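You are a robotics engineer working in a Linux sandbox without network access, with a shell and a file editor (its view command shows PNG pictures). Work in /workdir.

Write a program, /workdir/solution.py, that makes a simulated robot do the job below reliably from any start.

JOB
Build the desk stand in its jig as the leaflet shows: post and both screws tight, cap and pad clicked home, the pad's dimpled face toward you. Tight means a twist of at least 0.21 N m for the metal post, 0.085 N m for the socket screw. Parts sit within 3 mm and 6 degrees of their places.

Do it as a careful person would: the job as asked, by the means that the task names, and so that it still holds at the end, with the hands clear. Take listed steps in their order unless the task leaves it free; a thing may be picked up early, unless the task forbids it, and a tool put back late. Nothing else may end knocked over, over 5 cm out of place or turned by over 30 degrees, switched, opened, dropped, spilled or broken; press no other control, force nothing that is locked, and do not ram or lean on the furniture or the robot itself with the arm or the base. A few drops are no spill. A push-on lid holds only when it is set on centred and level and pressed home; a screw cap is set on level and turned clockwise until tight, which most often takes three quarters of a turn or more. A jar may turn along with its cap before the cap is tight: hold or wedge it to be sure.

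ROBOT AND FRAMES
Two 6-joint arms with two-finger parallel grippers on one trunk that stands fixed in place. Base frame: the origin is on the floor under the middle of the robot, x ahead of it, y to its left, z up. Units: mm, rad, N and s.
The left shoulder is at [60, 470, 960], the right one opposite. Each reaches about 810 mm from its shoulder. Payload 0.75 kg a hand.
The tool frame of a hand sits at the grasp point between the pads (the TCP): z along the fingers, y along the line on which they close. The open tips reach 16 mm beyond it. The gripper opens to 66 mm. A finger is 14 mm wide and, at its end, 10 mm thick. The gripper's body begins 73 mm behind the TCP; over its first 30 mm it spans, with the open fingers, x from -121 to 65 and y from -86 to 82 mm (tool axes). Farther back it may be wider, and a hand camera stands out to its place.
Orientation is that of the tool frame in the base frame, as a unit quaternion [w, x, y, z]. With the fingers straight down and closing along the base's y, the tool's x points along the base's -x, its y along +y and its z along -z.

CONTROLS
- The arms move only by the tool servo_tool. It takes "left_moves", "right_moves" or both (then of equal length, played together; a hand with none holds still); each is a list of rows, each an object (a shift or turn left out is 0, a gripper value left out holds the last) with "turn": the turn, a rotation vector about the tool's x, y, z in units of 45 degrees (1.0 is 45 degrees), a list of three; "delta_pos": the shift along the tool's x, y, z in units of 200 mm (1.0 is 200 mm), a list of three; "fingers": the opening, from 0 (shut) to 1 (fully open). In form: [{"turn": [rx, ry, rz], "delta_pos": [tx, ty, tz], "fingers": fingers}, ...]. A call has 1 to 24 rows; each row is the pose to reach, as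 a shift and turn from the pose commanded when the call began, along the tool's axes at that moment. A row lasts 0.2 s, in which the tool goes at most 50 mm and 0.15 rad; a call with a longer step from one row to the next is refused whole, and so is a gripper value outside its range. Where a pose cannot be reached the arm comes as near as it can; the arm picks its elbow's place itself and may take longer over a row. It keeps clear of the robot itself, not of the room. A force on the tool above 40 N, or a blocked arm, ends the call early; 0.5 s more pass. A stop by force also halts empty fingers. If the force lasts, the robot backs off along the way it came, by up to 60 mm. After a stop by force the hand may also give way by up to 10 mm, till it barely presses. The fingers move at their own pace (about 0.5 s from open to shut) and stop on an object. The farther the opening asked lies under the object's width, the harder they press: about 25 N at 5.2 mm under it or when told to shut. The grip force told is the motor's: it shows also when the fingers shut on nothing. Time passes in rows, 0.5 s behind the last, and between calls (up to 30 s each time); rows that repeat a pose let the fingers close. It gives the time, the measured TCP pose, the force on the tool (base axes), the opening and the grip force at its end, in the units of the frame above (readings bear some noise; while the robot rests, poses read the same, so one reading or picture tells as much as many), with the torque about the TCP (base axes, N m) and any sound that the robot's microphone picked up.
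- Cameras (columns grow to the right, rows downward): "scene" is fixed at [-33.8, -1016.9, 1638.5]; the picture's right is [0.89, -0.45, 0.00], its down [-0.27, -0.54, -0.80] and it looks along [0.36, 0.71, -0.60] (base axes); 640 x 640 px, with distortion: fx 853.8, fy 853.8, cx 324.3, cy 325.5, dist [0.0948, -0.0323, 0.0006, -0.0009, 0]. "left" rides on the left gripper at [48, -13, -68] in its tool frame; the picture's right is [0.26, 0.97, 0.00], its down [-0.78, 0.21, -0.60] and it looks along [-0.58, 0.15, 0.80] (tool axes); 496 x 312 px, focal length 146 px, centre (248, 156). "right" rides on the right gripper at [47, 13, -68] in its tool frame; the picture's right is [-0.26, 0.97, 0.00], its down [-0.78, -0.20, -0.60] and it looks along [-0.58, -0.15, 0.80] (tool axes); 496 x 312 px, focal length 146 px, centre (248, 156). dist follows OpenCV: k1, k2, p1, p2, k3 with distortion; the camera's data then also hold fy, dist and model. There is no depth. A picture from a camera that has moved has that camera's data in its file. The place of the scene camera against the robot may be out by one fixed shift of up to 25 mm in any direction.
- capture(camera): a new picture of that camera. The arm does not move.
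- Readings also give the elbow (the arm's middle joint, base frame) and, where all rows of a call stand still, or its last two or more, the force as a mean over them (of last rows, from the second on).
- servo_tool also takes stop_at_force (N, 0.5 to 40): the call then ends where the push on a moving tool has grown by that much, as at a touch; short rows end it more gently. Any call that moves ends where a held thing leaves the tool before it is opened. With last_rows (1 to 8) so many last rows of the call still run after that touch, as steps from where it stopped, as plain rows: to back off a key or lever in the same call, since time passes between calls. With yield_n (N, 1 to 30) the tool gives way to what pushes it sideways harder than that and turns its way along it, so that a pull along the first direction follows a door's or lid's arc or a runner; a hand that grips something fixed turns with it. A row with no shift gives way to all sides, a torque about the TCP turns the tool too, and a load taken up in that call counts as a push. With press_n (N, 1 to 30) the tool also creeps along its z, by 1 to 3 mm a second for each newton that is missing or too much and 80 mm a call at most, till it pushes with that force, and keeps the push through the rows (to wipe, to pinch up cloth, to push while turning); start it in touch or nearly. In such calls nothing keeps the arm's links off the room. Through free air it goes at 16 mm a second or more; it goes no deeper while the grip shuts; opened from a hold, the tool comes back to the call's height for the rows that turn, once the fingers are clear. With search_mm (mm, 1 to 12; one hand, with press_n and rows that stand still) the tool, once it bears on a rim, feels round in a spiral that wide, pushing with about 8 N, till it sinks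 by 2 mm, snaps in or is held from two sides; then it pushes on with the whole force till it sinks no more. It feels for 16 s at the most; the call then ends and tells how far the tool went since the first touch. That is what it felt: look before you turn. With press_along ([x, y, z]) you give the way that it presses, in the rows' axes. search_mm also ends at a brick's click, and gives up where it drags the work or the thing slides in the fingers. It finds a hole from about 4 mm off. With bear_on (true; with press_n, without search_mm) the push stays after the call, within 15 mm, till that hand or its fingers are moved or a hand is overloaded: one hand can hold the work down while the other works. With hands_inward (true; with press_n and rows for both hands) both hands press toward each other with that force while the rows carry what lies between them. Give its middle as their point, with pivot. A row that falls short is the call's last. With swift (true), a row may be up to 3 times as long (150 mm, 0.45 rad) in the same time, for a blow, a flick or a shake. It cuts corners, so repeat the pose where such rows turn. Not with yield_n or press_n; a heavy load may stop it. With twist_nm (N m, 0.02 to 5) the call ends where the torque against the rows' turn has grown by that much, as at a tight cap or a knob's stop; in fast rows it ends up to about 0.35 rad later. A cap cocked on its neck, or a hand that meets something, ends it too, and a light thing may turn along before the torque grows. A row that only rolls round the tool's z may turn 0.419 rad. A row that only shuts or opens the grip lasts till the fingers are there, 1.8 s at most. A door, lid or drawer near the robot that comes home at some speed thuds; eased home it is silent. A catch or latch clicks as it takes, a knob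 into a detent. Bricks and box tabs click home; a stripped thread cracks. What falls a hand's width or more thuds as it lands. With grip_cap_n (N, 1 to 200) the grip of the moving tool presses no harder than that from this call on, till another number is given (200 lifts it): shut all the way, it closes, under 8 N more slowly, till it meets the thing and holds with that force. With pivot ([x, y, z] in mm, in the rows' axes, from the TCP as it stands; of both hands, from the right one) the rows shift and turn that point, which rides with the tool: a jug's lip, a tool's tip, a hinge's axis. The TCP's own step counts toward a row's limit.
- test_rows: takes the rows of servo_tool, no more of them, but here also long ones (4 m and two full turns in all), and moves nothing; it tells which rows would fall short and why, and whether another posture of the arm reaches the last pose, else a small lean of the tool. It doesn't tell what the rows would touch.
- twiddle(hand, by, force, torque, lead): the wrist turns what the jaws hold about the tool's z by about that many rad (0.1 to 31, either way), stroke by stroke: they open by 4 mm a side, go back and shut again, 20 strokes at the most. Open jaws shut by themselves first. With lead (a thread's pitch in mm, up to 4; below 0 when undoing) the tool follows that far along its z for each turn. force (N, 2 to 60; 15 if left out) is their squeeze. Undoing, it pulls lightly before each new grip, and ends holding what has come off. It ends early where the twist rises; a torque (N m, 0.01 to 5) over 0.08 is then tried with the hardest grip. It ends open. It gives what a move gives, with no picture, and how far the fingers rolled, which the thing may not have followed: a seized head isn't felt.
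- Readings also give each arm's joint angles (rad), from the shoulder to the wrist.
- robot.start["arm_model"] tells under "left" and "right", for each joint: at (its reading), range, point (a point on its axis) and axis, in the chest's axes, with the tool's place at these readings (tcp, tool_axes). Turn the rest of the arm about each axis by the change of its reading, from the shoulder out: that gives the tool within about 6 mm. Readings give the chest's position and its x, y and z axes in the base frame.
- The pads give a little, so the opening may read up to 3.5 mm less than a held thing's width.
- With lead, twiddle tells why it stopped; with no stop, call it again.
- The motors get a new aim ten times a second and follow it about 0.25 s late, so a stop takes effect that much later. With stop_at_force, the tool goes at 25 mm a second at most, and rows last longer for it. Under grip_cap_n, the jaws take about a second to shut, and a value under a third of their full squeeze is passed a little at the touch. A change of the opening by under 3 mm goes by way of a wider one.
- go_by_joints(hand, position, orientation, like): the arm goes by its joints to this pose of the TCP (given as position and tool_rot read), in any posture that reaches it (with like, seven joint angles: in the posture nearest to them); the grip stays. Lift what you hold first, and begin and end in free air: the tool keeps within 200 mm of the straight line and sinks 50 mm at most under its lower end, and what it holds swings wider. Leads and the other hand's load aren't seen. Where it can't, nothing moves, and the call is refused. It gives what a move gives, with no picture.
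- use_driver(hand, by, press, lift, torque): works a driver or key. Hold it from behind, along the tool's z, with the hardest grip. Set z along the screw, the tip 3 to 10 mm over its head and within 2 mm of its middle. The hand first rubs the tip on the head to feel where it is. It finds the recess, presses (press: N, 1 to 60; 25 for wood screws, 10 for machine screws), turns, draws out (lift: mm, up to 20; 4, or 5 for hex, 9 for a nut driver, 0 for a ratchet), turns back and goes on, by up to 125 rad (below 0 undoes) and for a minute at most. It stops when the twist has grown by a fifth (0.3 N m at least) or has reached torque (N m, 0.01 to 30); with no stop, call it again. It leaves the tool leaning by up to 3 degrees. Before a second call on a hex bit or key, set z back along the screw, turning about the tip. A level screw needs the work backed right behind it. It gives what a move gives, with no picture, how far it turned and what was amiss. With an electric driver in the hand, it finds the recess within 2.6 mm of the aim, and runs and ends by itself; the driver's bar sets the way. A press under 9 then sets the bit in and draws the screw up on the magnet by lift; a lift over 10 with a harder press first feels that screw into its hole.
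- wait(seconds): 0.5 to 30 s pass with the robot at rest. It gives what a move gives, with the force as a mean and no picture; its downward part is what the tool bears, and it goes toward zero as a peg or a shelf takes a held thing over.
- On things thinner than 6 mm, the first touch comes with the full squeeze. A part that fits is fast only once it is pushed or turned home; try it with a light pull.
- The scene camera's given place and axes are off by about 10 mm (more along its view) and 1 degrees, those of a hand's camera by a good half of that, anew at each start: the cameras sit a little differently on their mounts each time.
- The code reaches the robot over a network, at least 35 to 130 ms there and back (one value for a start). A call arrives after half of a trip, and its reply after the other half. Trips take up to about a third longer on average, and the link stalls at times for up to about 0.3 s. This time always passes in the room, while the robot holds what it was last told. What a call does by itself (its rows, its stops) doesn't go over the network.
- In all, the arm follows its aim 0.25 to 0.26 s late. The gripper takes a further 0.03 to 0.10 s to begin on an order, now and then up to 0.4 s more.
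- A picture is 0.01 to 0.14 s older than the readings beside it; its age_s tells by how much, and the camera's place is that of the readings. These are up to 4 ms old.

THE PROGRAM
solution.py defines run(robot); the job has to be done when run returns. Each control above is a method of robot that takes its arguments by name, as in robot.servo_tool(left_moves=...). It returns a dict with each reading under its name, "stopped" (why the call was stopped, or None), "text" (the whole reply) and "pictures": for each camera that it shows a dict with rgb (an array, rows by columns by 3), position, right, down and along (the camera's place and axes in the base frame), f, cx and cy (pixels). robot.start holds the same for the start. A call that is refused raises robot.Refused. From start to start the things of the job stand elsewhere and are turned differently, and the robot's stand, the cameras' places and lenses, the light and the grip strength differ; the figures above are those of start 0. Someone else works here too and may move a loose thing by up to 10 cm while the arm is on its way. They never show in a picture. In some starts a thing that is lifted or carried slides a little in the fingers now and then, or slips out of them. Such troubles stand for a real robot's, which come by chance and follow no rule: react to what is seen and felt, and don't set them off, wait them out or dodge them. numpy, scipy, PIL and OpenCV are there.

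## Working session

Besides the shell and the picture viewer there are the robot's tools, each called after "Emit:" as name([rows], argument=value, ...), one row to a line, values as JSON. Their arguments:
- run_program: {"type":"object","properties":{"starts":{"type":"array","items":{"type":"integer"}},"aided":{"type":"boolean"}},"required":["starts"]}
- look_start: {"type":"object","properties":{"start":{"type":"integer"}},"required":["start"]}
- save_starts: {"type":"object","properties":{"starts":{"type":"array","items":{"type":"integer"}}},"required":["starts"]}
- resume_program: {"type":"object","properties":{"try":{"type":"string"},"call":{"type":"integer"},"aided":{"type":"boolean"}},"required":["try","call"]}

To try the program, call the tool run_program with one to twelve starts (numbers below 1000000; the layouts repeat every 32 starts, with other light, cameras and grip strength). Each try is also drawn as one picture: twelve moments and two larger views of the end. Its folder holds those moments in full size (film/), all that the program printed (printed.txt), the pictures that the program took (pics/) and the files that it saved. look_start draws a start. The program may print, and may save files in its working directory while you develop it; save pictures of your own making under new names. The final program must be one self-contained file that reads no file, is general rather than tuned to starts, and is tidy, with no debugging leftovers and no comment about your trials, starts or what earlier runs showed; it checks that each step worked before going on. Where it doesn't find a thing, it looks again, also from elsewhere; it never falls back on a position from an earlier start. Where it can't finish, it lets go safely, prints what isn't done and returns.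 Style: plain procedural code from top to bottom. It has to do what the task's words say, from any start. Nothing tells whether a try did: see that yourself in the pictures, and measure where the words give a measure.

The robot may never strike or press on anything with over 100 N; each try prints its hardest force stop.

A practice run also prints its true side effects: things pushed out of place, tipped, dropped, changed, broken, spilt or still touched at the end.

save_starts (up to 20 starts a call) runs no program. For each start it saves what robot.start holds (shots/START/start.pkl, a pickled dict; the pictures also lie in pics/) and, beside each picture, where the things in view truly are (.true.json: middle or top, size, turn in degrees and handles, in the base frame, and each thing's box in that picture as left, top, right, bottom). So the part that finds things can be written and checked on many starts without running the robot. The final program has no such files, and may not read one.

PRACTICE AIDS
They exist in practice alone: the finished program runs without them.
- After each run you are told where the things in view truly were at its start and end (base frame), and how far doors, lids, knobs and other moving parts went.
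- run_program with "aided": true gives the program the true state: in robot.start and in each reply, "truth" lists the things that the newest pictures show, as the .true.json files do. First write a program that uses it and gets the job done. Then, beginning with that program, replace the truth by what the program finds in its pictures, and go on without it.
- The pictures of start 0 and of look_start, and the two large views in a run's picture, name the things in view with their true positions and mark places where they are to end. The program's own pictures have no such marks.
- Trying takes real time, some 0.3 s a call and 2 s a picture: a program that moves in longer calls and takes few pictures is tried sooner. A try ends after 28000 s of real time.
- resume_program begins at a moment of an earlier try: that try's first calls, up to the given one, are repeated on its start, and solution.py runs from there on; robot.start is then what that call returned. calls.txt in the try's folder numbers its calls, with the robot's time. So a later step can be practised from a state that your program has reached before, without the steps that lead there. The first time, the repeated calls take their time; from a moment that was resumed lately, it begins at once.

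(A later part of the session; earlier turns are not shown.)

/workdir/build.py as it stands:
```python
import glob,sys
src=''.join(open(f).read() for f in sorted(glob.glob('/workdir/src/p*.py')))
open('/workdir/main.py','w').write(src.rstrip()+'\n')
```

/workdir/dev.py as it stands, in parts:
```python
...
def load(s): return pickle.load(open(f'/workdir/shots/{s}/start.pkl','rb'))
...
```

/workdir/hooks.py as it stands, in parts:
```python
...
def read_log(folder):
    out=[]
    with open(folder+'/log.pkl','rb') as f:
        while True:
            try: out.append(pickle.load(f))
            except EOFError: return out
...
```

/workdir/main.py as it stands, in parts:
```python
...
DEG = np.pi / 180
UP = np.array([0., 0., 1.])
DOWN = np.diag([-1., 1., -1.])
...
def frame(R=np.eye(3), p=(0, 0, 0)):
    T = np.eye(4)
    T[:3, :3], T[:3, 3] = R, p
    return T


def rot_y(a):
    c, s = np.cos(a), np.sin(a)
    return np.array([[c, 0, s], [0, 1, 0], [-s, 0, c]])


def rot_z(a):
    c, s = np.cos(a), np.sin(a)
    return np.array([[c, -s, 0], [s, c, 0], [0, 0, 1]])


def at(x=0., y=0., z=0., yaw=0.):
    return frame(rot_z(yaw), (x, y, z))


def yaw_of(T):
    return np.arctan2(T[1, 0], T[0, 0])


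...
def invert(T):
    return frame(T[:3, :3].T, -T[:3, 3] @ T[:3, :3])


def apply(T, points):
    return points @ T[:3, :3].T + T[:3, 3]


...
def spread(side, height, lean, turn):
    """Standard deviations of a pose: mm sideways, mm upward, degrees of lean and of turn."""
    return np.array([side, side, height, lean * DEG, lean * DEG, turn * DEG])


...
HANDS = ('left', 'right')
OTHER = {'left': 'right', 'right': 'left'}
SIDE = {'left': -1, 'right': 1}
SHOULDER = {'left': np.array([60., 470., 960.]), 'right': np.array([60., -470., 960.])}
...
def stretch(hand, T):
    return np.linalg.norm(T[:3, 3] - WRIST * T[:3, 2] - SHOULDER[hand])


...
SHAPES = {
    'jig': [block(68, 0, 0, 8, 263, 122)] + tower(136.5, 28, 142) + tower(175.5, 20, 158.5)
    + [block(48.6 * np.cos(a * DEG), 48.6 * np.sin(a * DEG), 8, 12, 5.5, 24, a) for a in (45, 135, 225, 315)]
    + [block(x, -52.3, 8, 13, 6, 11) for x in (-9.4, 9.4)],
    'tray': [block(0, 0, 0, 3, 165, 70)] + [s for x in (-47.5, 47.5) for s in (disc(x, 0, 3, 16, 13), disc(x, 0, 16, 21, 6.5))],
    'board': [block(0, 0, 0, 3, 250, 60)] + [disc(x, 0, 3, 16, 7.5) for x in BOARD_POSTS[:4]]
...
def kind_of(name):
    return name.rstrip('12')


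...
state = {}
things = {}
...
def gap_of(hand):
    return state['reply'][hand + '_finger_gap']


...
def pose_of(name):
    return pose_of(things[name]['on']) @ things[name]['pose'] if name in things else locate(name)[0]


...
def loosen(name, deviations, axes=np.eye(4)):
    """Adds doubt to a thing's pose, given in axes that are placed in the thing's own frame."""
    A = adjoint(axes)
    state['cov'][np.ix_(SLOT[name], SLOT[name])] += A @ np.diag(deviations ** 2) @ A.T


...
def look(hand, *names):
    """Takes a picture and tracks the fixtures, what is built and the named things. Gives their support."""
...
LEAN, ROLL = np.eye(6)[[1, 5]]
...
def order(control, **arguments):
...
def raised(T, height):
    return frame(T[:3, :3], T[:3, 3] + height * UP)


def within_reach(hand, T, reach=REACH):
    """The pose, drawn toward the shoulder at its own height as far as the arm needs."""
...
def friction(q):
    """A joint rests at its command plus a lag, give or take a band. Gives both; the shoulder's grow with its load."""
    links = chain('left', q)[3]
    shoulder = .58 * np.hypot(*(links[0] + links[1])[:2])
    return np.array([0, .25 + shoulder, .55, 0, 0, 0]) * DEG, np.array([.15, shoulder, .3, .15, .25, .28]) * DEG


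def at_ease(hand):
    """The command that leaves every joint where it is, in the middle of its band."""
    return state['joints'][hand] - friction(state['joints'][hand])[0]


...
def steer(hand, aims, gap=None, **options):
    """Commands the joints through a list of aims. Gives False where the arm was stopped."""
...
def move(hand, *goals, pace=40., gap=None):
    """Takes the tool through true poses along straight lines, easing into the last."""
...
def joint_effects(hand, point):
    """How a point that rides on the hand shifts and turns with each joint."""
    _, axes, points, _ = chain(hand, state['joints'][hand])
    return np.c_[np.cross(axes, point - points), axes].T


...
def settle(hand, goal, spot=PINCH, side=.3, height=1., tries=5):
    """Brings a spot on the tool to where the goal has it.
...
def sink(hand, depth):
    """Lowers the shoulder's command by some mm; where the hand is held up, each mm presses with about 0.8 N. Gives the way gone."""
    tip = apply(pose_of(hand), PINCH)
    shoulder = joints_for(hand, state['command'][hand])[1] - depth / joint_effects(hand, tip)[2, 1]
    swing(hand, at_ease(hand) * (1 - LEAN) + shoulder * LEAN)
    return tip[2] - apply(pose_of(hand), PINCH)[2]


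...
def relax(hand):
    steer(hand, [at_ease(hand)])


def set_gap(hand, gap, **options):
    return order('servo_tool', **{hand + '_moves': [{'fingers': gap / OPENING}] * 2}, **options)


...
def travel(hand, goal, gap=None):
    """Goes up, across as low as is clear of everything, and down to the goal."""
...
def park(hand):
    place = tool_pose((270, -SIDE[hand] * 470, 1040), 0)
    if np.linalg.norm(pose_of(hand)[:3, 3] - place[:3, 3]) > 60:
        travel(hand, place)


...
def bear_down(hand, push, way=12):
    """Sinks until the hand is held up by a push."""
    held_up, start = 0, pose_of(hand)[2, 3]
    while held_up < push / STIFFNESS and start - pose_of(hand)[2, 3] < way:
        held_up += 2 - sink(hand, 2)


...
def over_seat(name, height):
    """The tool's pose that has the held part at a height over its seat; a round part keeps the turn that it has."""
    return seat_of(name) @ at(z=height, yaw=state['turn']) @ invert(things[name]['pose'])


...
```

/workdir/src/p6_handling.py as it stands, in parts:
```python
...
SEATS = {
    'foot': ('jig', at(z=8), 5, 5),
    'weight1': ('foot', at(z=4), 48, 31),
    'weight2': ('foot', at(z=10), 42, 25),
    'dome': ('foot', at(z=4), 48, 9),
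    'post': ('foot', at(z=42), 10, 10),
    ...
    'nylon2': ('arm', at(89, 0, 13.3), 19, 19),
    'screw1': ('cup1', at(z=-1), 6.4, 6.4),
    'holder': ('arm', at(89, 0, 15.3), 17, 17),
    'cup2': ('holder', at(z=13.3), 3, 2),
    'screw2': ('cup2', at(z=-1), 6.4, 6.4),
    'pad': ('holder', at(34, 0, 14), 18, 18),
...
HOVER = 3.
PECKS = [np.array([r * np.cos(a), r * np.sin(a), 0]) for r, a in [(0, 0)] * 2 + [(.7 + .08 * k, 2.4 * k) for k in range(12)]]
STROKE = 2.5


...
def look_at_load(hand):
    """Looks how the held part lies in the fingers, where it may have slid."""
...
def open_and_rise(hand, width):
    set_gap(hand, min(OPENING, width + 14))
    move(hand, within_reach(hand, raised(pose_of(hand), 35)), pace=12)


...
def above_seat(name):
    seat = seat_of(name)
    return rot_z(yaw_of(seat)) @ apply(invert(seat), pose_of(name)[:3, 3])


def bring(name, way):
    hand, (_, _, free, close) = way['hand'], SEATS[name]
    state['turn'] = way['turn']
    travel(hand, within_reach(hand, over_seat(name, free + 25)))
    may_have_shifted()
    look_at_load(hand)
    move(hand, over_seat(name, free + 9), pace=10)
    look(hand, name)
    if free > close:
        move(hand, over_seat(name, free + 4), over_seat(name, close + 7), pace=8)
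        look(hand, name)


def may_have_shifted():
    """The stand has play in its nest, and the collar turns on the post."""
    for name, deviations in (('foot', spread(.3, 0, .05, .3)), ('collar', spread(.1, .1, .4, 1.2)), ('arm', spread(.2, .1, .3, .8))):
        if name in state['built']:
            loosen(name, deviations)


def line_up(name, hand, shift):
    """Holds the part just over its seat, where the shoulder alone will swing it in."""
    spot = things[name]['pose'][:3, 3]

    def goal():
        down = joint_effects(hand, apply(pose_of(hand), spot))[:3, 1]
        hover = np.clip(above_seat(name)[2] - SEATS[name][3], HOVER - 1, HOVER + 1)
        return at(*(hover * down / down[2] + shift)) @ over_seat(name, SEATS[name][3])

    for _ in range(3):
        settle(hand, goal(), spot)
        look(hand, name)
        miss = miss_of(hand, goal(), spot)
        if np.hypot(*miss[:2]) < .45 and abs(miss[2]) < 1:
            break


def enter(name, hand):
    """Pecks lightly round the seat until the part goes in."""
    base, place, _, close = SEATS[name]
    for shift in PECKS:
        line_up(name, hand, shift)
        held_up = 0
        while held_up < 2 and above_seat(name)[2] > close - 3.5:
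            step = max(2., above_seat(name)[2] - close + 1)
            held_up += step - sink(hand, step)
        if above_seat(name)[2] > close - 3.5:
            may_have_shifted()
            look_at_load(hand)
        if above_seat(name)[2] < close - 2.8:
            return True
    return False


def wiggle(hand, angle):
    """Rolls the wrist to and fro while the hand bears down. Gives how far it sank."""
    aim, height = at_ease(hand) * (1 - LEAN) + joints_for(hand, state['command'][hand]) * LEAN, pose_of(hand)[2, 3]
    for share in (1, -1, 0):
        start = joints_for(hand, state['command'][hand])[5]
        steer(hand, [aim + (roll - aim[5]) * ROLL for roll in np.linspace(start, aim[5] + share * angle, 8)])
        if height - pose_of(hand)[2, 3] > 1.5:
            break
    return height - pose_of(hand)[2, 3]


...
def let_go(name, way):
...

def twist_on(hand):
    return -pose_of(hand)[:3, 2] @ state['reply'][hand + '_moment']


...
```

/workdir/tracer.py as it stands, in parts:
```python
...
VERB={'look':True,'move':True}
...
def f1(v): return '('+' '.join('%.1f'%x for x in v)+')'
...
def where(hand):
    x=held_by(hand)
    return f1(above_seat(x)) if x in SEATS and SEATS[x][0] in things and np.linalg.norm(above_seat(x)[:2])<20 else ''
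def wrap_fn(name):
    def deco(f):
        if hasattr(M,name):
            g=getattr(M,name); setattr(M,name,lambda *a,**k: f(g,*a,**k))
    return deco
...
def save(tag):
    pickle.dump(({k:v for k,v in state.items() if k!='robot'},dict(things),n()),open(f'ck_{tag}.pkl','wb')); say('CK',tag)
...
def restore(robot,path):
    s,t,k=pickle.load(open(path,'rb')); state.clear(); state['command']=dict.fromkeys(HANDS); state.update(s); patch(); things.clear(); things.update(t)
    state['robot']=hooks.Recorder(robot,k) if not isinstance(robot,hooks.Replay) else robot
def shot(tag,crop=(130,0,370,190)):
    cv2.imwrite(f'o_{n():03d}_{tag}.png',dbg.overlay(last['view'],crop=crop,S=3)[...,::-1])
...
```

Emit:
resume_program(try="031_start0", call=852, aided=true)

```text
start 0: the program ran to its end; ended at 1498 s after 221 calls; force stops 0; side effects: none; picture: runs/032_start0/film.png
truly, at the start (base frame, mm): foot plate middle [363.0, 71.0, 776.0], turned 0.0 degrees; steel weight middle [525.0, 226.0, 769.0], turned -91.0 degrees; steel weight middle [522.0, 131.0, 769.0], turned -91.0 degrees; base dome middle [404.0, 213.0, 766.0], turned 24.0 degrees; grip sleeve middle [627.0, 192.0, 790.0], turned 33.0 degrees; arm collar middle [376.0, -308.0, 765.0], turned -114.0 degrees; swivel arm middle [553.0, -270.0, 766.0], turned 162.0 degrees; pad holder middle [461.0, -293.0, 766.0], turned 103.0 degrees; nylon washer middle [558.0, 54.0, 767.0], turned -90.0 degrees; brass cup washer middle [558.0, -32.0, 769.0], turned -90.0 degrees; nylon washer middle [558.0, 11.0, 767.0], turned -90.0 degrees; brass cup washer middle [558.0, -75.0, 769.0], turned -90.0 degrees; metal post middle [445.0, 314.0, 805.0], turned 137.0 degrees; post cap middle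 [432.0, -410.0, 757.0], turned -170.0 degrees; sample charging pad middle [585.0, -443.0, 820.0], turned -91.0 degrees; socket screw middle [596.0, 127.0, 759.0], turned -139.0 degrees
truly, at the end (base frame, mm): foot plate middle [409.0, -44.0, 784.0], turned -89.0 degrees; base dome middle [416.0, -44.0, 778.0], turned -141.0 degrees; grip sleeve middle [415.0, -44.0, 835.0], turned 8.0 degrees; arm collar middle [417.0, -64.0, 892.0], turned -83.0 degrees; swivel arm middle [418.0, -137.0, 908.0], turned -94.0 degrees; pad holder middle [461.0, -293.0, 766.0], turned 103.0 degrees; nylon washer middle [421.0, -92.0, 890.0], turned -95.0 degrees; brass cup washer middle [421.0, -93.0, 908.0], turned -81.0 degrees; nylon washer middle [415.0, -182.0, 907.0], turned -124.0 degrees; brass cup washer middle [557.0, -74.0, 769.0], turned -89.0 degrees; post cap middle [415.0, -44.0, 906.0], turned -125.0 degrees; sample charging pad middle [585.0, -443.0, 820.0], turned -91.0 degrees; socket screw middle [596.0, 127.0, 759.0], turned -139.0 degrees; socket screw middle [421.0, -93.0, 908.0], turned 155.0 degrees; fastener board middle [556.0, -51.0, 761.0], turned -89.0 degrees; leaflet middle [736.0, -129.0, 883.0], turned -90.0 degrees
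s2:-1.2 [857] 0.18201683182053668 [([416.0, -66.0, 892.0], 4, -89.0), ([417.0, -98.0, 913.0], 31, 177.0)]
[857] CK screw1_free
[863] 0.1961219429527279
[889] 0.27 gap 0.0 M [0.   0.03 0.02] back -0.00 dz 0.9 z -0.9 [([416.0, -65.0, 892.0], 4, -87.0), ([418.0, -96.0, 911.0], 4, 24.0)]
[914] 0.50 gap 8.8 M [0.05 0.01 0.  ] back -0.01 dz -2.5 z -0.9 [([417.0, -65.0, 892.0], 4, -85.0), ([420.0, -95.0, 910.0], 4, 104.0)]
[929] 0.65 gap 8.4 M [0.06 0.02 0.02] back 0.03 dz -2.0 z -0.7 [([417.0, -65.0, 892.0], 4, -85.0), ([419.0, -95.0, 909.0], 4, 174.0)]
[947] 0.55 gap 8.9 M [0.03 0.03 0.03] back 0.00 dz -1.9 z -0.6 [([417.0, -65.0, 892.0], 4, -85.0), ([420.0, -95.0, 908.0], 4, -118.0)]
[959] 0.54 gap 8.8 M [ 0.01 -0.    0.03] back 0.03 dz -1.4 z -0.3 [([416.0, -65.0, 892.0], 3, -87.0), ([418.0, -95.0, 907.0], 3, -67.0)]
[971] 0.59 gap 0.0 M [ 0.02 -0.04  0.02] back -0.28 dz -0.2 z -0.2 [([420.0, -77.0, 894.0], 6, -89.0), ([422.0, -107.0, 909.0], 6, 54.0)]
[986] 0.13 gap 0.1 M [0.05 0.05 0.05] back 0.01 dz 0.7 z 0.5 [([415.0, -65.0, 892.0], 2, -88.0), ([416.0, -95.0, 907.0], 2, -156.0)]
[1001] 0.67 gap 0.1 M [0.03 0.05 0.03] back 0.01 dz -0.4 z 1.2 [([415.0, -64.0, 892.0], 0, -88.0), ([416.0, -94.0, 908.0], 0, 60.0)]
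[1013] 0.68 gap 0.0 M [0.03 0.03 0.05] back 0.00 dz -0.6 z 1.3 [([416.0, -65.0, 892.0], 0, -86.0), ([418.0, -94.0, 908.0], 0, -77.0)]
[1037] 0.62 gap 0.0 M [0.05 0.01 0.02] back -0.04 dz -0.4 z 0.9 [([417.0, -64.0, 892.0], 0, -83.0), ([421.0, -93.0, 908.0], 0, -136.0)]
[1049] 0.50 gap 0.1 M [0.05 0.06 0.05] back 0.02 dz 0.3 z 0.5 [([418.0, -63.0, 892.0], 0, -82.0), ([422.0, -92.0, 908.0], 0, -139.0)]
[1073] 0.60 gap 7.8 M [-0.06  0.14  0.03] back 0.02 dz -2.4 z 0.9 [([417.0, -64.0, 892.0], 0, -83.0), ([421.0, -93.0, 908.0], 0, 155.0)]
[1073] CK screw1_turned
```

```bash
cd /workdir
cat > solution.py <<'E'
import sys,os; os.environ['OPENBLAS_NUM_THREADS']='1'; sys.path.insert(0,'/workdir')
import main as M, hooks, pickle
import tracer as tr
from main import *
say=tr.say
def T(): return [(t['centre'],t['tilt']) for t in state['robot'].truth or [] if t['name'][:5] in('socke','arm c','brass') and t['centre'][2]>800]
def run(robot):
    tr.restore(robot,'/workdir/runs/031_start0/ck_screw1_in.pkl'); tr.VERB['move']=False; tr.VERB['look']=False
    name='screw1'; hand='left'
    def tip(): return tr.f1(apply(invert(pose_of('collar')@at(50,0,30.5)),pose_of(name)[:3,3]))
    look(hand,name); print(tip(),T())
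    for sh in ((0,0),(1,0),(0,1),(-1,0),(0,-1),(0,0)):
        spot=things[name]['pose'][:3,3]
        def g():
            G=over_seat(name,3); return at(*(apply(pose_of('collar'),np.array([50+sh[0],sh[1],33]))-apply(G,spot)))@G
        settle(hand,g(),spot,tries=3); print(sh,tip(),end=' ')
        bear_down(hand,2); print(tip(),'z %.1f'%state['reply']['left_position'][2],end=' '); look(hand,name); print(T())
E
python smoke.py 40 200
```

```text
]
(0, 0) (-0.1 0.0 2.8) s2:2.0 s2:2.0 s2:2.0 s2:2.0 s2:2.0 s2:2.0 s2:2.0 (-0.4 -0.7 -11.3) z 919.8 []
(1, 0) (1.0 0.0 2.7) s2:2.0 s2:2.0 s2:2.0 s2:2.0 s2:2.0 s2:2.0 s2:2.0 (0.6 -0.7 -11.4) z 919.7 []
 2 s
```

Emit:
resume_program(try="031_start0", call=852, aided=true)

```text
start 0: the program ran to its end; ended at 1200 s after 99 calls; force stops 0; side effects: ds screw2 is still touched; picture: runs/033_start0/film.png
truly, at the start (base frame, mm): foot plate middle [363.0, 71.0, 776.0], turned 0.0 degrees; steel weight middle [525.0, 226.0, 769.0], turned -91.0 degrees; steel weight middle [522.0, 131.0, 769.0], turned -91.0 degrees; base dome middle [404.0, 213.0, 766.0], turned 24.0 degrees; grip sleeve middle [627.0, 192.0, 790.0], turned 33.0 degrees; arm collar middle [376.0, -308.0, 765.0], turned -114.0 degrees; swivel arm middle [553.0, -270.0, 766.0], turned 162.0 degrees; pad holder middle [461.0, -293.0, 766.0], turned 103.0 degrees; nylon washer middle [558.0, 54.0, 767.0], turned -90.0 degrees; brass cup washer middle [558.0, -32.0, 769.0], turned -90.0 degrees; nylon washer middle [558.0, 11.0, 767.0], turned -90.0 degrees; brass cup washer middle [558.0, -75.0, 769.0], turned -90.0 degrees; metal post middle [445.0, 314.0, 805.0], turned 137.0 degrees; post cap middle [432.0, -410.0, 757.0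], turned -170.0 degrees; sample charging pad middle [585.0, -443.0, 820.0], turned -91.0 degrees; socket screw middle [596.0, 127.0, 759.0], turned -139.0 degrees
truly, at the end (base frame, mm): foot plate middle [409.0, -45.0, 784.0], turned -90.0 degrees; base dome middle [416.0, -45.0, 778.0], turned -142.0 degrees; grip sleeve middle [415.0, -44.0, 835.0], turned 8.0 degrees; arm collar middle [415.0, -65.0, 892.0], turned -92.0 degrees; swivel arm middle [415.0, -139.0, 907.0], turned -89.0 degrees; pad holder middle [461.0, -293.0, 766.0], turned 103.0 degrees; nylon washer middle [414.0, -95.0, 888.0], turned -102.0 degrees; brass cup washer middle [414.0, -95.0, 907.0], turned -69.0 degrees; nylon washer middle [415.0, -184.0, 907.0], turned -115.0 degrees; brass cup washer middle [557.0, -74.0, 769.0], turned -89.0 degrees; post cap middle [416.0, -45.0, 906.0], turned -117.0 degrees; sample charging pad middle [585.0, -443.0, 820.0], turned -91.0 degrees; socket screw middle [596.0, 127.0, 759.0], turned -139.0 degrees; socket screw middle [415.0, -96.0, 911.0], turned 164.0 degrees; fastener board middle [556.0, -51.0, 761.0], turned -89.0 degrees; leaflet middle [736.0, -129.0, 883.0], turned -90.0 degrees
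(-0.8 0.8 3.6) [([416.0, -66.0, 892.0], 4), ([416.0, -95.0, 906.0], 2), ([418.0, -94.0, 918.0], 5)]
(0, 0) (-0.1 0.5 3.1) s2:2.2 s2:1.5 s2:0.1 s2:0.1 (0.3 0.6 -0.8) z 929.9 [([416.0, -66.0, 892.0], 4), ([417.0, -94.0, 907.0], 3), ([417.0, -95.0, 914.0], 5)]
(1, 0) (0.8 0.2 3.3) s2:2.2 s2:4.0 s2:0.2 s2:0.4 s2:0.4 (2.2 1.2 -3.8) z 926.8 [([416.0, -66.0, 892.0], 4), ([417.0, -96.0, 906.0], 2), ([417.0, -97.0, 910.0], 4)]
(0, 1) (-0.2 1.0 1.6) s2:1.3 s2:2.9 s2:0.2 s2:0.8 (0.1 0.4 -3.5) z 927.7 [([416.0, -66.0, 892.0], 3), ([417.0, -95.0, 907.0], 1), ([417.0, -96.0, 911.0], 3)]
(-1, 0) (-0.9 -0.1 3.4) s2:0.7 s2:4.2 s2:0.3 s2:0.4 s2:0.6 (0.2 -0.6 -2.7) z 928.2 [([416.0, -65.0, 892.0], 2), ([416.0, -95.0, 907.0], 1), ([416.0, -96.0, 912.0], 2)]
(0, -1) (-0.0 0.1 4.9) s2:0.7 s2:5.5 s2:0.3 s2:0.4 s2:0.6 (-0.1 -0.9 -2.6) z 928.5 [([416.0, -65.0, 892.0], 2), ([415.0, -95.0, 907.0], 1), ([415.0, -95.0, 912.0], 2)]
(0, 0) (0.1 -0.6 2.6) s2:0.7 s2:4.3 s2:0.2 s2:0.4 s2:0.3 (0.9 -1.7 -3.3) z 927.8 [([415.0, -65.0, 892.0], 4), ([414.0, -95.0, 907.0], 1), ([415.0, -96.0, 911.0], 4)]
```

```bash
cd /workdir; python - <<'E'
def sub(f,a,b,n=1):
    s=open(f).read(); assert a in s,(f,a); open(f,'w').write(s.replace(a,b,n))
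h='src/p6_handling.py'
sub(h,"'screw1': ('cup1', at(z=-1), 6.4, 6.4),","'screw1': ('collar', at(50, 0, 27.3), 8, 3.8),")
sub(h,"'screw2': ('cup2', at(z=-1), 6.4, 6.4),","'screw2': ('arm', at(89, 0, 28.8), 6, 3.8),")
sub(h,"""    if free > close:
        move(hand, over_seat(name, free + 4), over_seat(name, close + 7), pace=8)""","""    if free > close + 10:
        move(hand, over_seat(name, free + 4), over_seat(name, close + 7), pace=8)""")
sub(h,"""    spot = things[name]['pose'][:3, 3]

    def goal():
        down = joint_effects(hand, apply(pose_of(hand), spot))[:3, 1]
        hover = np.clip(above_seat(name)[2] - SEATS[name][3], HOVER - 1, HOVER + 1)
        return at(*(hover * down / down[2] + shift)) @ over_seat(name, SEATS[name][3])
""","""    spot, (_, _, free, close) = things[name]['pose'][:3, 3], SEATS[name]
    height = HOVER + (free - close if free < close + 10 else 0)

    def goal():
        down = joint_effects(hand, apply(pose_of(hand), spot))[:3, 1]
        hover = np.clip(above_seat(name)[2] - close, height - 1, height + 1)
        return at(*(hover * down / down[2] + shift)) @ over_seat(name, close)
""")
s=open(h).read()
a=s.index("def enter(name, hand):"); b=s.index("def wiggle")
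s=s[:a]+'''def enter(name, hand):
    """Pecks lightly round the seat until the part goes in."""
    close = SEATS[name][3]
    inside = close - 2.8
    for shift in PECKS:
        line_up(name, hand, shift)
        held_up = 0
        while held_up < 2 and above_seat(name)[2] > close - 3.5:
            step = max(2., above_seat(name)[2] - close + 1)
            held_up += step - sink(hand, step)
        if above_seat(name)[2] > close - 3.5:
            may_have_shifted()
            look_at_load(hand)
        if above_seat(name)[2] < inside:
            return True
        inside = max(inside, min(above_seat(name)[2], close + .5) - 2.4)
    return False


'''+s[b:]
a=s.index("def twist_on(hand):")
s=s[:a]+'''# ---------------------------------------------------------------- tightening

PITCH, ROLL_END = 1.25, 2.7
AXLE = np.array([.8, 0, 16.5])
# Where the fingertips turn a part: over what, how high and how wide (from the best choice on); the torque to read.
THREADS = {'post': ('foot', ((100, 32), (80, 32), (60, 32)), .36),
           'screw1': ('cup1', ((6.9, 9.6),), .125),
           'screw2': ('cup2', ((6.9, 9.6),), .125)}


def twist_on(hand):
    return -pose_of(hand)[:3, 2] @ state['reply'][hand + '_moment']


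def wind_up(hand, torque):
    """Turns on in small steps until the wrist has thrice borne the torque. Gives what it bore."""
    aim, borne = at_ease(hand), []
    while len(borne) < 12 and sum(t > torque for t in borne) < 3 and SIDE[hand] * aim[5] < ROLL_END + .3:
        aim = aim + SIDE[hand] * 1.5 * DEG * ROLL
        steer(hand, [aim])
        borne.append(twist_on(hand))
    relax(hand)
    return borne


def turning_pose(name, hand, height, tilt):
    """The tool over a threaded part with its roll wound back. Its fingers close across the jig and so centre the part."""
    jig, part = pose_of('jig'), pose_of(name)
    point = apply(part, (pose_of(THREADS[name][0])[2, 3] + height - part[2, 3]) * UP)
    point -= jig[:3, 1] * np.clip(apply(invert(jig), point)[1], -1.5, 1.5)
    out = point - SHOULDER[hand]
    heading = np.arctan2(out[1], out[0])
    roll = (heading - yaw_of(jig) + ROLL_END) % np.pi - ROLL_END
    return frame(rot_z(heading) @ rot_y(-tilt) @ DOWN, point) @ at(yaw=roll) @ frame(p=-AXLE)


def roll_to(hand, aim, roll, **options):
    return steer(hand, [aim + (SIDE[hand] * angle - aim[5]) * ROLL for angle in np.linspace(SIDE[hand] * aim[5], roll, 37)], **options)


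def tighten(name):
    """Turns a part in, stroke by stroke, until two fresh grips in a row find it tight."""
    base, holds, torque = THREADS[name]
    hand = min(HANDS, key=lambda hand: np.linalg.norm(pose_of(name)[:3, 3] - SHOULDER[hand]) - 15 * SIDE[hand] * (name != 'post'))
    choices = [(height, width, tilt) for tilt in np.arange(0, 11, 2) * DEG for height, width in holds]
    height, width, tilt = min(choices, key=lambda c: max(stretch(hand, turning_pose(name, hand, c[0], c[2])) - 575, 0) + 100 * c[2])
    top = pose_of(name)[2, 3] + max(s[4] for s in SHAPES[kind_of(name)]) - pose_of(base)[2, 3]
    gap, advance, tight = width + (10 if name == 'post' else 6.5), 0, 0

    def over(level):
        return within_reach(hand, turning_pose(name, hand, level, tilt))

    park(OTHER[hand])
    travel(hand, over(top + 25), gap=gap + 4)
    look(hand, name)
    move(hand, over(top + 6), pace=10)
    look(hand, name)
    move(hand, over(top + 3), over(height + 3), pace=10, gap=gap)
    for _ in range(24):
        may_have_shifted()
        look(hand, name)
        settle(hand, over(height + max(0, 2.5 - advance)), AXLE, .5, .6)
        set_gap(hand, 0)
        start = SIDE[hand] * state['joints'][hand][5]
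        if abs(gap_of(hand) - width) < 3.5:
            bearing = at_ease(hand) + (friction(state['joints'][hand])[1] + .1 * DEG * (advance < 1)) * LEAN
            stopped = not roll_to(hand, bearing, ROLL_END, twist_nm=max(torque / 3, .05))
            turned = SIDE[hand] * state['joints'][hand][5] - start
            tight = tight + 1 if stopped and sum(t > torque for t in wind_up(hand, torque)) >= 3 else 0
            sunk = min(turned * PITCH / (2 * np.pi), max(4.5 - advance, 0))
            things[name]['pose'] = raised(things[name]['pose'], -sunk)
            advance += sunk
        loosen(name, spread(.1, .4, .3, 0))
        set_gap(hand, gap)
        if tight == 2:
            break
        roll_to(hand, at_ease(hand), start)
    open_and_rise(hand, width - 5)
    look(hand, name)
    return tight == 2
'''
s=s.replace("STROKE = 2.5\n","")
open(h,'w').write(s)
E
cat >> tracer.py <<'E'
def tru(*keys): return [(t['name'][:3],[int(c) for c in t['centre']],t['tilt'],int(t['yaw'])) for t in state['robot'].truth or [] if t['name'][:5] in keys and t['centre'][2]>790]
@wrap_fn('roll_to')
def _(g,hand,aim,roll,**k):
    q=state['joints'][hand][5]; z=pose_of(hand)[2,3]; r=g(hand,aim,roll,**k)
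    if k and VERB.get('roll'): say('stroke %.2f gap %.1f M %.2f dz %.1f z %.1f'%(state['joints'][hand][5]-q,gap_of(hand),twist_on(hand),pose_of(hand)[2,3]-z,z-16.5),tru('socke','arm c','metal'))
    return r
E
cat > solution.py <<'E'
import sys,os; os.environ['OPENBLAS_NUM_THREADS']='1'; sys.path.insert(0,'/workdir')
import main as M, hooks, pickle
import tracer as tr
from main import *
say=tr.say
def run(robot):
    tr.restore(robot,'/workdir/runs/031_start0/ck_screw1_hover.pkl'); tr.VERB.update(move=False,look=False,roll=True)
    name='screw1'; way=state['way']; h=way['hand']
    say(enter(name,h),tr.where(h),tr.tru('socke'))
    say(let_go(name,way),tr.tru('socke')); state['built'].append(name); tr.shot('free'); tr.save('screw1_free')
    say(tighten(name),tr.tru('socke','arm c','swive')); tr.shot('end'); tr.save('screw1')
E
python build.py; python smoke.py 140 400
```

```text
roke 3.42 gap 9.6 M 0.00 dz 0.0 z 911.5 []
[887] stroke 3.42 gap 9.6 M 0.00 dz 0.0 z 911.0 []
[897] stroke 3.42 gap 9.6 M 0.00 dz 0.0 z 911.0 []
[907] stroke 3.42 gap 9.6 M 0.00 dz 0.0 z 911.0 []
[917] stroke 3.42 gap 9.6 M 0.00 dz 0.0 z 911.0 []
[927] stroke 3.42 gap 9.6 M 0.00 dz 0.0 z 911.0 []
[937] stroke 3.42 gap 9.6 M 0.00 dz 0.0 z 911.0 []
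[947] stroke 3.42 gap 9.6 M 0.00 dz 0.0 z 911.0 []
 11 s
```

Emit:
resume_program(try="031_start0", call=812, aided=true)

```text
start 0: the program ran to its end; ended at 1638 s after 357 calls; force stops 0; side effects: none; picture: runs/034_start0/film.png
truly, at the start (base frame, mm): foot plate middle [363.0, 71.0, 776.0], turned 0.0 degrees; steel weight middle [525.0, 226.0, 769.0], turned -91.0 degrees; steel weight middle [522.0, 131.0, 769.0], turned -91.0 degrees; base dome middle [404.0, 213.0, 766.0], turned 24.0 degrees; grip sleeve middle [627.0, 192.0, 790.0], turned 33.0 degrees; arm collar middle [376.0, -308.0, 765.0], turned -114.0 degrees; swivel arm middle [553.0, -270.0, 766.0], turned 162.0 degrees; pad holder middle [461.0, -293.0, 766.0], turned 103.0 degrees; nylon washer middle [558.0, 54.0, 767.0], turned -90.0 degrees; brass cup washer middle [558.0, -32.0, 769.0], turned -90.0 degrees; nylon washer middle [558.0, 11.0, 767.0], turned -90.0 degrees; brass cup washer middle [558.0, -75.0, 769.0], turned -90.0 degrees; metal post middle [445.0, 314.0, 805.0], turned 137.0 degrees; post cap middle [432.0, -410.0, 757.0], turned -170.0 degrees; sample charging pad middle [585.0, -443.0, 820.0], turned -91.0 degrees; socket screw middle [596.0, 127.0, 759.0], turned -139.0 degrees
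truly, at the end (base frame, mm): foot plate middle [410.0, -45.0, 784.0], turned -89.0 degrees; base dome middle [416.0, -45.0, 778.0], turned -141.0 degrees; grip sleeve middle [416.0, -44.0, 835.0], turned 8.0 degrees; arm collar middle [417.0, -65.0, 892.0], turned -89.0 degrees; swivel arm middle [416.0, -139.0, 908.0], turned -91.0 degrees; pad holder middle [461.0, -293.0, 766.0], turned 103.0 degrees; nylon washer middle [417.0, -94.0, 890.0], turned -85.0 degrees; brass cup washer middle [417.0, -94.0, 908.0], turned -96.0 degrees; nylon washer middle [415.0, -183.0, 907.0], turned -119.0 degrees; brass cup washer middle [557.0, -74.0, 769.0], turned -89.0 degrees; post cap middle [416.0, -45.0, 906.0], turned -113.0 degrees; sample charging pad middle [585.0, -443.0, 820.0], turned -91.0 degrees; socket screw middle [596.0, 127.0, 759.0], turned -139.0 degrees; socket screw middle [417.0, -94.0, 908.0], turned 128.0 degrees; fastener board middle [556.0, -51.0, 761.0], turned -89.0 degrees; leaflet middle [736.0, -129.0, 883.0], turned -90.0 degrees
(0.2 -0.4 13.1)
s10:11.0 s2:0.3 s2:0.1 [906] (-0.6 -0.2 1.7) lined (-1.4 0.4 6.7)
s4:0.9 [929] (-1.3 0.2 6.1) lined (1.0 -0.4 9.8)
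s7:10.9 [931] True (0.1 -0.2 -1.1) [('soc', [416, -96, 911], 4, 175)]
[934] 0.4115334488672287 [('soc', [417, -96, 911], 4, 175)]
[934] CK screw1_free
[959] stroke 3.42 gap 8.9 M 0.03 dz -1.5 z 911.9 [('arm', [415, -65, 892], 4, -89), ('soc', [415, -96, 910], 4, -20)]
[969] stroke 3.42 gap 8.8 M 0.05 dz -1.1 z 912.4 [('arm', [416, -66, 892], 4, -89), ('soc', [416, -97, 910], 4, 152)]
[985] stroke 3.42 gap 9.1 M 0.02 dz -1.6 z 912.3 [('arm', [416, -66, 892], 4, -88), ('soc', [416, -96, 909], 4, -42)]
[998] stroke 3.42 gap 8.7 M 0.02 dz -1.4 z 910.9 [('arm', [416, -66, 892], 4, -87), ('soc', [418, -96, 908], 4, 116)]
[1020] stroke 3.42 gap 8.3 M 0.03 dz -1.0 z 910.1 [('arm', [416, -65, 892], 4, -88), ('soc', [417, -96, 908], 4, -80)]
[1042] stroke 3.43 gap 8.7 M 0.03 dz -1.3 z 909.9 [('arm', [416, -66, 892], 4, -87), ('soc', [418, -96, 907], 4, 92)]
[1058] stroke 3.42 gap 8.8 M 0.03 dz -1.4 z 911.1 [('arm', [417, -65, 892], 4, -85), ('soc', [419, -96, 907], 4, -99)]
[1074] stroke 3.42 gap 8.7 M 0.09 dz -0.6 z 910.3 [('arm', [417, -65, 892], 4, -85), ('soc', [420, -95, 907], 3, 58)]
[1093] stroke 3.42 gap 7.6 M 0.06 dz 0.1 z 911.6 [('arm', [417, -65, 892], 2, -85), ('soc', [420, -95, 907], 2, -135)]
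[1103] stroke 3.42 gap 7.8 M 0.06 dz 0.3 z 911.8 [('arm', [417, -65, 892], 1, -86), ('soc', [419, -94, 907], 1, 44)]
[1113] stroke 3.41 gap 8.3 M 0.04 dz -0.3 z 911.9 [('arm', [416, -65, 892], 0, -87), ('soc', [418, -94, 908], 0, -140)]
[1123] stroke 3.41 gap 8.7 M 0.05 dz -0.4 z 913.1 [('arm', [417, -65, 892], 0, -88), ('soc', [418, -94, 908], 0, 138)]
[1133] servo_tool stopped in row 11 (right hand): the torque grew by the amount asked; the commanded pose is now the measured one  F [4.6, 5.5, 4.7] gap 8.6 
[1133] stroke 2.98 gap 8.6 M -0.04 dz -0.5 z 911.3 [('arm', [417, -64, 893], 0, -88), ('soc', [418, -93, 908], 0, 136)]
[1145] wind [0.1  0.11 0.1  0.12 0.11 0.14 0.13 0.11 0.13]
[1155] servo_tool stopped in row 12 (right hand): the torque grew by the amount asked; the commanded pose is now the measured one  F [3.7, 4.7, 3.4] gap 8.7 
[1155] stroke 3.18 gap 8.7 M -0.09 dz -1.4 z 912.1 [('arm', [417, -65, 892], 0, -89), ('soc', [418, -94, 908], 0, 131)]
[1165] wind [0.11 0.1  0.14 0.13 0.1  0.12 0.13]
[1169] True [('arm', [417, -65, 892], 0, -89), ('swi', [416, -139, 908], 0, -91), ('soc', [417, -94, 908], 0, 128)]
[1169] CK screw1
```

```bash
cd /workdir; python - <<'E'
import json,glob,collections,hooks
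c=collections.Counter(); ex={}
for f in glob.glob('shots/*/pics/*.true.json'):
    t=json.load(open(f)); t=t if isinstance(t,list) else t.get('things',t)
    for x in t: c[x['name']]+=1; ex[x['name']]=x
for r in glob.glob('runs/008_start[0-3]')+['runs/034_start0']:
    for n,name,k,rep in hooks.read_log(r):
        for x in (rep or {}).get('truth') or []: c[x['name']]+=1; ex[x['name']]=x
print(c)
for k,v in ex.items():
    if k not in ('foot plate','steel weight','base dome','grip sleeve','arm collar','swivel arm','pad holder','nylon washer','brass cup washer','metal post','post cap'): print({a:b for a,b in v.items() if a!='box'})
E
ls runs/008_start0/pics | head -50 | tr '\n' ' '
```

```text
Counter({'brass cup washer': 908, 'nylon washer': 905, 'foot plate': 454, 'base dome': 454, 'grip sleeve': 454, 'arm collar': 454, 'swivel arm': 454, 'post cap': 454, 'sample charging pad': 454, 'socket screw': 454, 'pad holder': 451, 'fastener board': 360, 'leaflet': 357, 'steel weight': 192, 'weight board': 154, 'bottom shell': 124, 'metal post': 96, 'blue test lead': 81, 'hex key': 3, 'green test lead': 1})
{'name': 'sample charging pad', 'centre': [585.0, -443.0, 820.0], 'size': [86.0, 8.0, 123.0], 'yaw': -91.0, 'tilt': 0, 'foot_top_z': [759.0, 882.0]}
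{'name': 'socket screw', 'centre': [417.0, -94.0, 908.0], 'size': [10.0, 10.0, 18.0], 'yaw': 128.0, 'tilt': 0, 'foot_top_z': [899.0, 917.0]}
{'name': 'hex key', 'centre': [463.0, -381.0, 770.0], 'size': [95.0, 36.0, 5.0], 'yaw': -93.0, 'tilt': 0, 'foot_top_z': [768.0, 773.0], 'handles': [[448.0, -371.0, 770.0]]}
{'name': 'fastener board', 'centre': [556.0, -51.0, 761.0], 'size': [250.0, 60.0, 22.0], 'yaw': -89.0, 'tilt': 0, 'foot_top_z': [750.0, 772.0]}
{'name': 'leaflet', 'centre': [736.0, -129.0, 883.0], 'size': [420.0, 193.0, 265.0], 'yaw': -90.0, 'tilt': 0, 'foot_top_z': [750.0, 1015.0]}
{'name': 'bottom shell', 'centre': [385.0, -609.0, 771.0], 'size': [56.0, 90.0, 10.0], 'yaw': 0.0, 'tilt': 0, 'foot_top_z': [766.0, 776.0]}
{'name': 'blue test lead', 'centre': [426.0, 470.0, 752.0], 'corners': [[347.0, 484.0, 752.0], [347.0, 459.0, 752.0], [517.0, 450.0, 753.0], [514.0, 490.0, 754.0]], 'top_z': 754.0}
{'name': 'green test lead', 'centre': [426.0, 382.0, 752.0], 'corners': [[350.0, 399.0, 752.0], [350.0, 367.0, 752.0], [517.0, 362.0, 753.0], [514.0, 402.0, 754.0]], 'top_z': 754.0}
{'name': 'weight board', 'centre': [522.0, 179.0, 761.0], 'size': [165.0, 70.0, 22.0], 'yaw': -92.0, 'tilt': 0, 'foot_top_z': [750.0, 772.0]}
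000_left.json 000_left.png 000_right.json 000_right.png 000_scene.json 000_scene.png 003_right.json 003_right.png 006_right.json 006_right.png 008_right.json 008_right.png 010_right.json 010_right.png 013_right.json 013_right.png 015_right.json 015_right.png 017_right.json 017_right.png 020_right.json 020_right.png 022_right.json 022_right.png 024_right.json 024_right.png 026_right.json 026_right.png 030_left.json 030_left.png 032_left.json 032_left.png 034_left.json 034_left.png 037_left.json 037_left.png 039_left.json 039_left.png 041_left.json 041_left.png 044_left.json 044_left.png 046_left.json 046_left.png 048_left.json 048_left.png 051_left.json 051_left.png 
```

```bash
cd /workdir
cat > solution.py <<'E'
import sys,os; os.environ['OPENBLAS_NUM_THREADS']='1'; sys.path.insert(0,'/workdir')
import main as M, hooks, pickle
import tracer as tr
from main import *
say=tr.say
def run(robot):
    tr.restore(robot,'/workdir/runs/034_start0/ck_screw1.pkl'); tr.VERB.update(move=False,look=False)
    name='screw1'; hand='right'
    def yaw(): look(hand,name); return [(t[3]) for t in tr.tru('socke','arm c')]
    def wind(n,step):
        aim=at_ease(hand); b=[]; l=[]
        for k in range(n):
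            aim=aim+step*DEG*ROLL; steer(hand,[aim]); b.append(twist_on(hand)); l.append((aim-state['joints'][hand])[5]/DEG)
        relax(hand); return 'mean %.3f max %.3f lag %.2f'%(np.mean(b[3:]),max(b),np.mean(l[3:]))
    g=lambda h: turning_pose(name,hand,h,0)
    move(hand,g(25),gap=16); say('air',wind(12,1.5),wind(12,5))
    move(hand,g(16),g(10),pace=10); look(hand,name); settle(hand,g(6.9),AXLE,.5,.6); set_gap(hand,0)
    roll_to(hand,at_ease(hand),state['joints'][hand][5]-1.5); set_gap(hand,16); roll_to(hand,at_ease(hand),-1); say(yaw())
    for F in (6,12,18,200):
        settle(hand,g(6.9),AXLE,.5,.6); set_gap(hand,0,grip_cap_n=F); order('wait',seconds=1.)
        say(F,state['reply']['right_gripper_force'],gap_of(hand),wind(16,6),yaw(),wind(14,1.5),yaw())
        set_gap(hand,16); roll_to(hand,at_ease(hand),-1)
E
python smoke.py 100 300
```

```text
[1197] air mean 0.000 max 0.000 lag 0.17 mean 0.000 max 0.000 lag 0.17
[1212] []
[1251] 6 25 9.6 mean 0.000 max 0.000 lag 0.28 [] mean 0.000 max 0.000 lag 0.28 []
 3 s
```

Emit:
resume_program(try="034_start0", call=1169, aided=true)

```text
start 0: the program ran to its end; ended at 1902 s after 241 calls; force stops 0; side effects: none; picture: runs/035_start0/film.png
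truly, at the start (base frame, mm): foot plate middle [363.0, 71.0, 776.0], turned 0.0 degrees; steel weight middle [525.0, 226.0, 769.0], turned -91.0 degrees; steel weight middle [522.0, 131.0, 769.0], turned -91.0 degrees; base dome middle [404.0, 213.0, 766.0], turned 24.0 degrees; grip sleeve middle [627.0, 192.0, 790.0], turned 33.0 degrees; arm collar middle [376.0, -308.0, 765.0], turned -114.0 degrees; swivel arm middle [553.0, -270.0, 766.0], turned 162.0 degrees; pad holder middle [461.0, -293.0, 766.0], turned 103.0 degrees; nylon washer middle [558.0, 54.0, 767.0], turned -90.0 degrees; brass cup washer middle [558.0, -32.0, 769.0], turned -90.0 degrees; nylon washer middle [558.0, 11.0, 767.0], turned -90.0 degrees; brass cup washer middle [558.0, -75.0, 769.0], turned -90.0 degrees; metal post middle [445.0, 314.0, 805.0], turned 137.0 degrees; post cap middle [432.0, -410.0, 757.0], turned -170.0 degrees; sample charging pad middle [585.0, -443.0, 820.0], turned -91.0 degrees; socket screw middle [596.0, 127.0, 759.0], turned -139.0 degrees
truly, at the end (base frame, mm): foot plate middle [410.0, -45.0, 784.0], turned -90.0 degrees; base dome middle [416.0, -45.0, 778.0], turned -141.0 degrees; grip sleeve middle [416.0, -45.0, 835.0], turned 8.0 degrees; arm collar middle [415.0, -65.0, 892.0], turned -92.0 degrees; swivel arm middle [414.0, -139.0, 908.0], turned -89.0 degrees; pad holder middle [461.0, -293.0, 766.0], turned 103.0 degrees; nylon washer middle [414.0, -94.0, 890.0], turned -86.0 degrees; brass cup washer middle [413.0, -94.0, 908.0], turned 104.0 degrees; nylon washer middle [414.0, -183.0, 907.0], turned -120.0 degrees; brass cup washer middle [557.0, -74.0, 769.0], turned -89.0 degrees; post cap middle [416.0, -45.0, 906.0], turned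 -112.0 degrees; sample charging pad middle [585.0, -443.0, 820.0], turned -91.0 degrees; socket screw middle [596.0, 127.0, 759.0], turned -139.0 degrees; socket screw middle [414.0, -95.0, 908.0], turned 128.0 degrees; fastener board middle [556.0, -51.0, 761.0], turned -89.0 degrees; leaflet middle [736.0, -129.0, 883.0], turned -90.0 degrees
[1197] air mean 0.003 max 0.030 lag 0.28 mean 0.004 max 0.021 lag 0.19
[1215] [-88, 139]
[1254] 6 14.2 9.3 mean 0.040 max 0.080 lag 0.41 [-90, 138] mean 0.048 max 0.079 lag 0.51 [-91, 137]
[1308] 12 15.1 9.0 mean 0.018 max 0.131 lag 0.39 [-90, 137] mean 0.064 max 0.111 lag 0.64 [-92, 136]
[1362] 18 16.3 8.9 mean 0.046 max 0.100 lag 0.50 [-93, 135] mean 0.039 max 0.061 lag 0.54 [-93, 135]
[1407] 200 25.0 8.7 mean 0.106 max 0.172 lag 0.88 [-92, 129] mean 0.067 max 0.129 lag 0.65 [-92, 128]
```

```bash
cd /workdir; cat > solution.py <<'E'
import sys,os; os.environ['OPENBLAS_NUM_THREADS']='1'; sys.path.insert(0,'/workdir')
import main as M, hooks, pickle
import tracer as tr
from main import *
say=tr.say
def run(robot):
    tr.restore(robot,'/workdir/runs/018_start0/ck_post.pkl'); tr.VERB.update(move=False,look=False)
    name='post'; hand='right'
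    def yaw(): look(hand,name); return [(t[3]) for t in tr.tru('metal')]+[t['yaw'] for t in state['robot'].truth if t['name'][:4]=='foot']
    def wind(n,step):
        aim=at_ease(hand); q0=aim[5]
        for k in range(n):
            aim=aim+step*DEG*ROLL; steer(hand,[aim]); print('%.0f:%.2f'%((state['joints'][hand][5]-q0)/DEG,twist_on(hand)),end=' ')
            if k%5==4: print(yaw(),end=' ')
        relax(hand); print()
    g=lambda h: turning_pose(name,hand,h,0)@at(yaw=1.5)
    park('left'); travel(hand,g(175),gap=44); look(hand,name); move(hand,g(155),g(103),pace=10); look(hand,name)
    settle(hand,g(100),AXLE,.5,.6); set_gap(hand,0); say(gap_of(hand),yaw())
    wind(25,-6); wind(30,6)
E
python smoke.py 100 200
```

```text
 1 sTraceback (most recent call last):
  File "/workdir/smoke.py", line 39, in <module>
    with contextlib.redirect_stdout(out): solution.run(Dummy(int(sys.argv[1]) if len(sys.argv)>1 else 400))
                                          ~~~~~~~~~~~~^^^^^^^^^^^^^^^^^^^^^^^^^^^^^^^^^^^^^^^^^^^^^^^^^^^^^
  File "/workdir/solution.py", line 18, in run
    settle(hand,g(100),AXLE,.5,.6); set_gap(hand,0); say(gap_of(hand),yaw())
                                                                      ~~~^^
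  File "/workdir/solution.py", line 9, in yaw
    def yaw(): look(hand,name); return [(t[3]) for t in tr.tru('metal')]+[t['yaw'] for t in state['robot'].truth if t['name'][:4]=='foot']
                                                                                            ^^^^^^^^^^^^^^^^^^^^
TypeError: 'NoneType' object is not iterable
```

Emit:
resume_program(try="018_start0", call=384, aided=true)

```text
start 0: the program ran to its end; ended at 612 s after 90 calls; force stops 0; side effects: ds post is still touched; picture: runs/036_start0/film.png
truly, at the start (base frame, mm): foot plate middle [363.0, 71.0, 776.0], turned 0.0 degrees; steel weight middle [525.0, 226.0, 769.0], turned -91.0 degrees; steel weight middle [522.0, 131.0, 769.0], turned -91.0 degrees; base dome middle [404.0, 213.0, 766.0], turned 24.0 degrees; grip sleeve middle [627.0, 192.0, 790.0], turned 33.0 degrees; arm collar middle [376.0, -308.0, 765.0], turned -114.0 degrees; swivel arm middle [553.0, -270.0, 766.0], turned 162.0 degrees; pad holder middle [461.0, -293.0, 766.0], turned 103.0 degrees; nylon washer middle [558.0, 54.0, 767.0], turned -90.0 degrees; brass cup washer middle [558.0, -32.0, 769.0], turned -90.0 degrees; nylon washer middle [558.0, 11.0, 767.0], turned -90.0 degrees; brass cup washer middle [558.0, -75.0, 769.0], turned -90.0 degrees; metal post middle [445.0, 314.0, 805.0], turned 137.0 degrees; post cap middle [432.0, -410.0, 757.0], turned -170.0 degrees; sample charging pad middle [585.0, -443.0, 820.0], turned -91.0 degrees; socket screw middle [596.0, 127.0, 759.0], turned -139.0 degrees
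truly, at the end (base frame, mm): foot plate middle [409.0, -46.0, 784.0], turned -91.0 degrees; steel weight middle [415.0, -46.0, 765.0], turned -120.0 degrees; steel weight middle [416.0, -46.0, 771.0], turned -119.0 degrees; base dome middle [415.0, -46.0, 778.0], turned -143.0 degrees; grip sleeve middle [627.0, 192.0, 790.0], turned 33.0 degrees; arm collar middle [376.0, -308.0, 765.0], turned -114.0 degrees; swivel arm middle [553.0, -270.0, 766.0], turned 162.0 degrees; pad holder middle [461.0, -293.0, 766.0], turned 103.0 degrees; nylon washer middle [558.0, 54.0, 767.0], turned -90.0 degrees; brass cup washer middle [558.0, -32.0, 769.0], turned -90.0 degrees; nylon washer middle [558.0, 11.0, 767.0], turned -90.0 degrees; brass cup washer middle [558.0, -75.0, 769.0], turned -90.0 degrees; metal post middle [415.0, -46.0, 850.0], turned 90.0 degrees; post cap middle [432.0, -410.0, 757.0], turned -170.0 degrees; sample charging pad middle [585.0, -443.0, 820.0], turned -91.0 degrees; socket screw middle [596.0, 127.0, 759.0], turned -139.0 degrees
[406] 30.9 [95, -91.0]
-4:-0.37 -11:-0.20 -17:-0.10 -23:-0.06 -30:0.01 [124, -89.0] -36:-0.02 -42:-0.07 -48:-0.06 -54:-0.02 -60:-0.01 [154, -89.0] -66:-0.09 -72:-0.04 -78:-0.00 -84:-0.02 -90:-0.04 [-176, -90.0] -96:-0.05 -102:-0.03 -107:-0.08 -114:-0.05 -120:-0.02 [-146, -89.0] -126:-0.08 -132:-0.06 -138:-0.05 -144:-0.04 -150:-0.03 [-116, -89.0] 
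6:0.04 11:-0.00 17:0.06 24:0.05 29:0.06 [-145, -90.0] 36:0.04 42:0.06 47:0.07 54:-0.01 60:0.06 [-175, -90.0] 65:0.04 71:0.02 78:0.06 83:0.08 90:0.05 [155, -90.0] 96:0.03 101:0.02 108:0.06 113:0.04 120:0.03 [125, -90.0] 125:0.08 131:0.09 137:0.16 142:0.29 148:0.36 [97, -91.0] 154:0.35 159:0.39 165:0.48 170:0.62 177:0.43 [90, -91.0]
```

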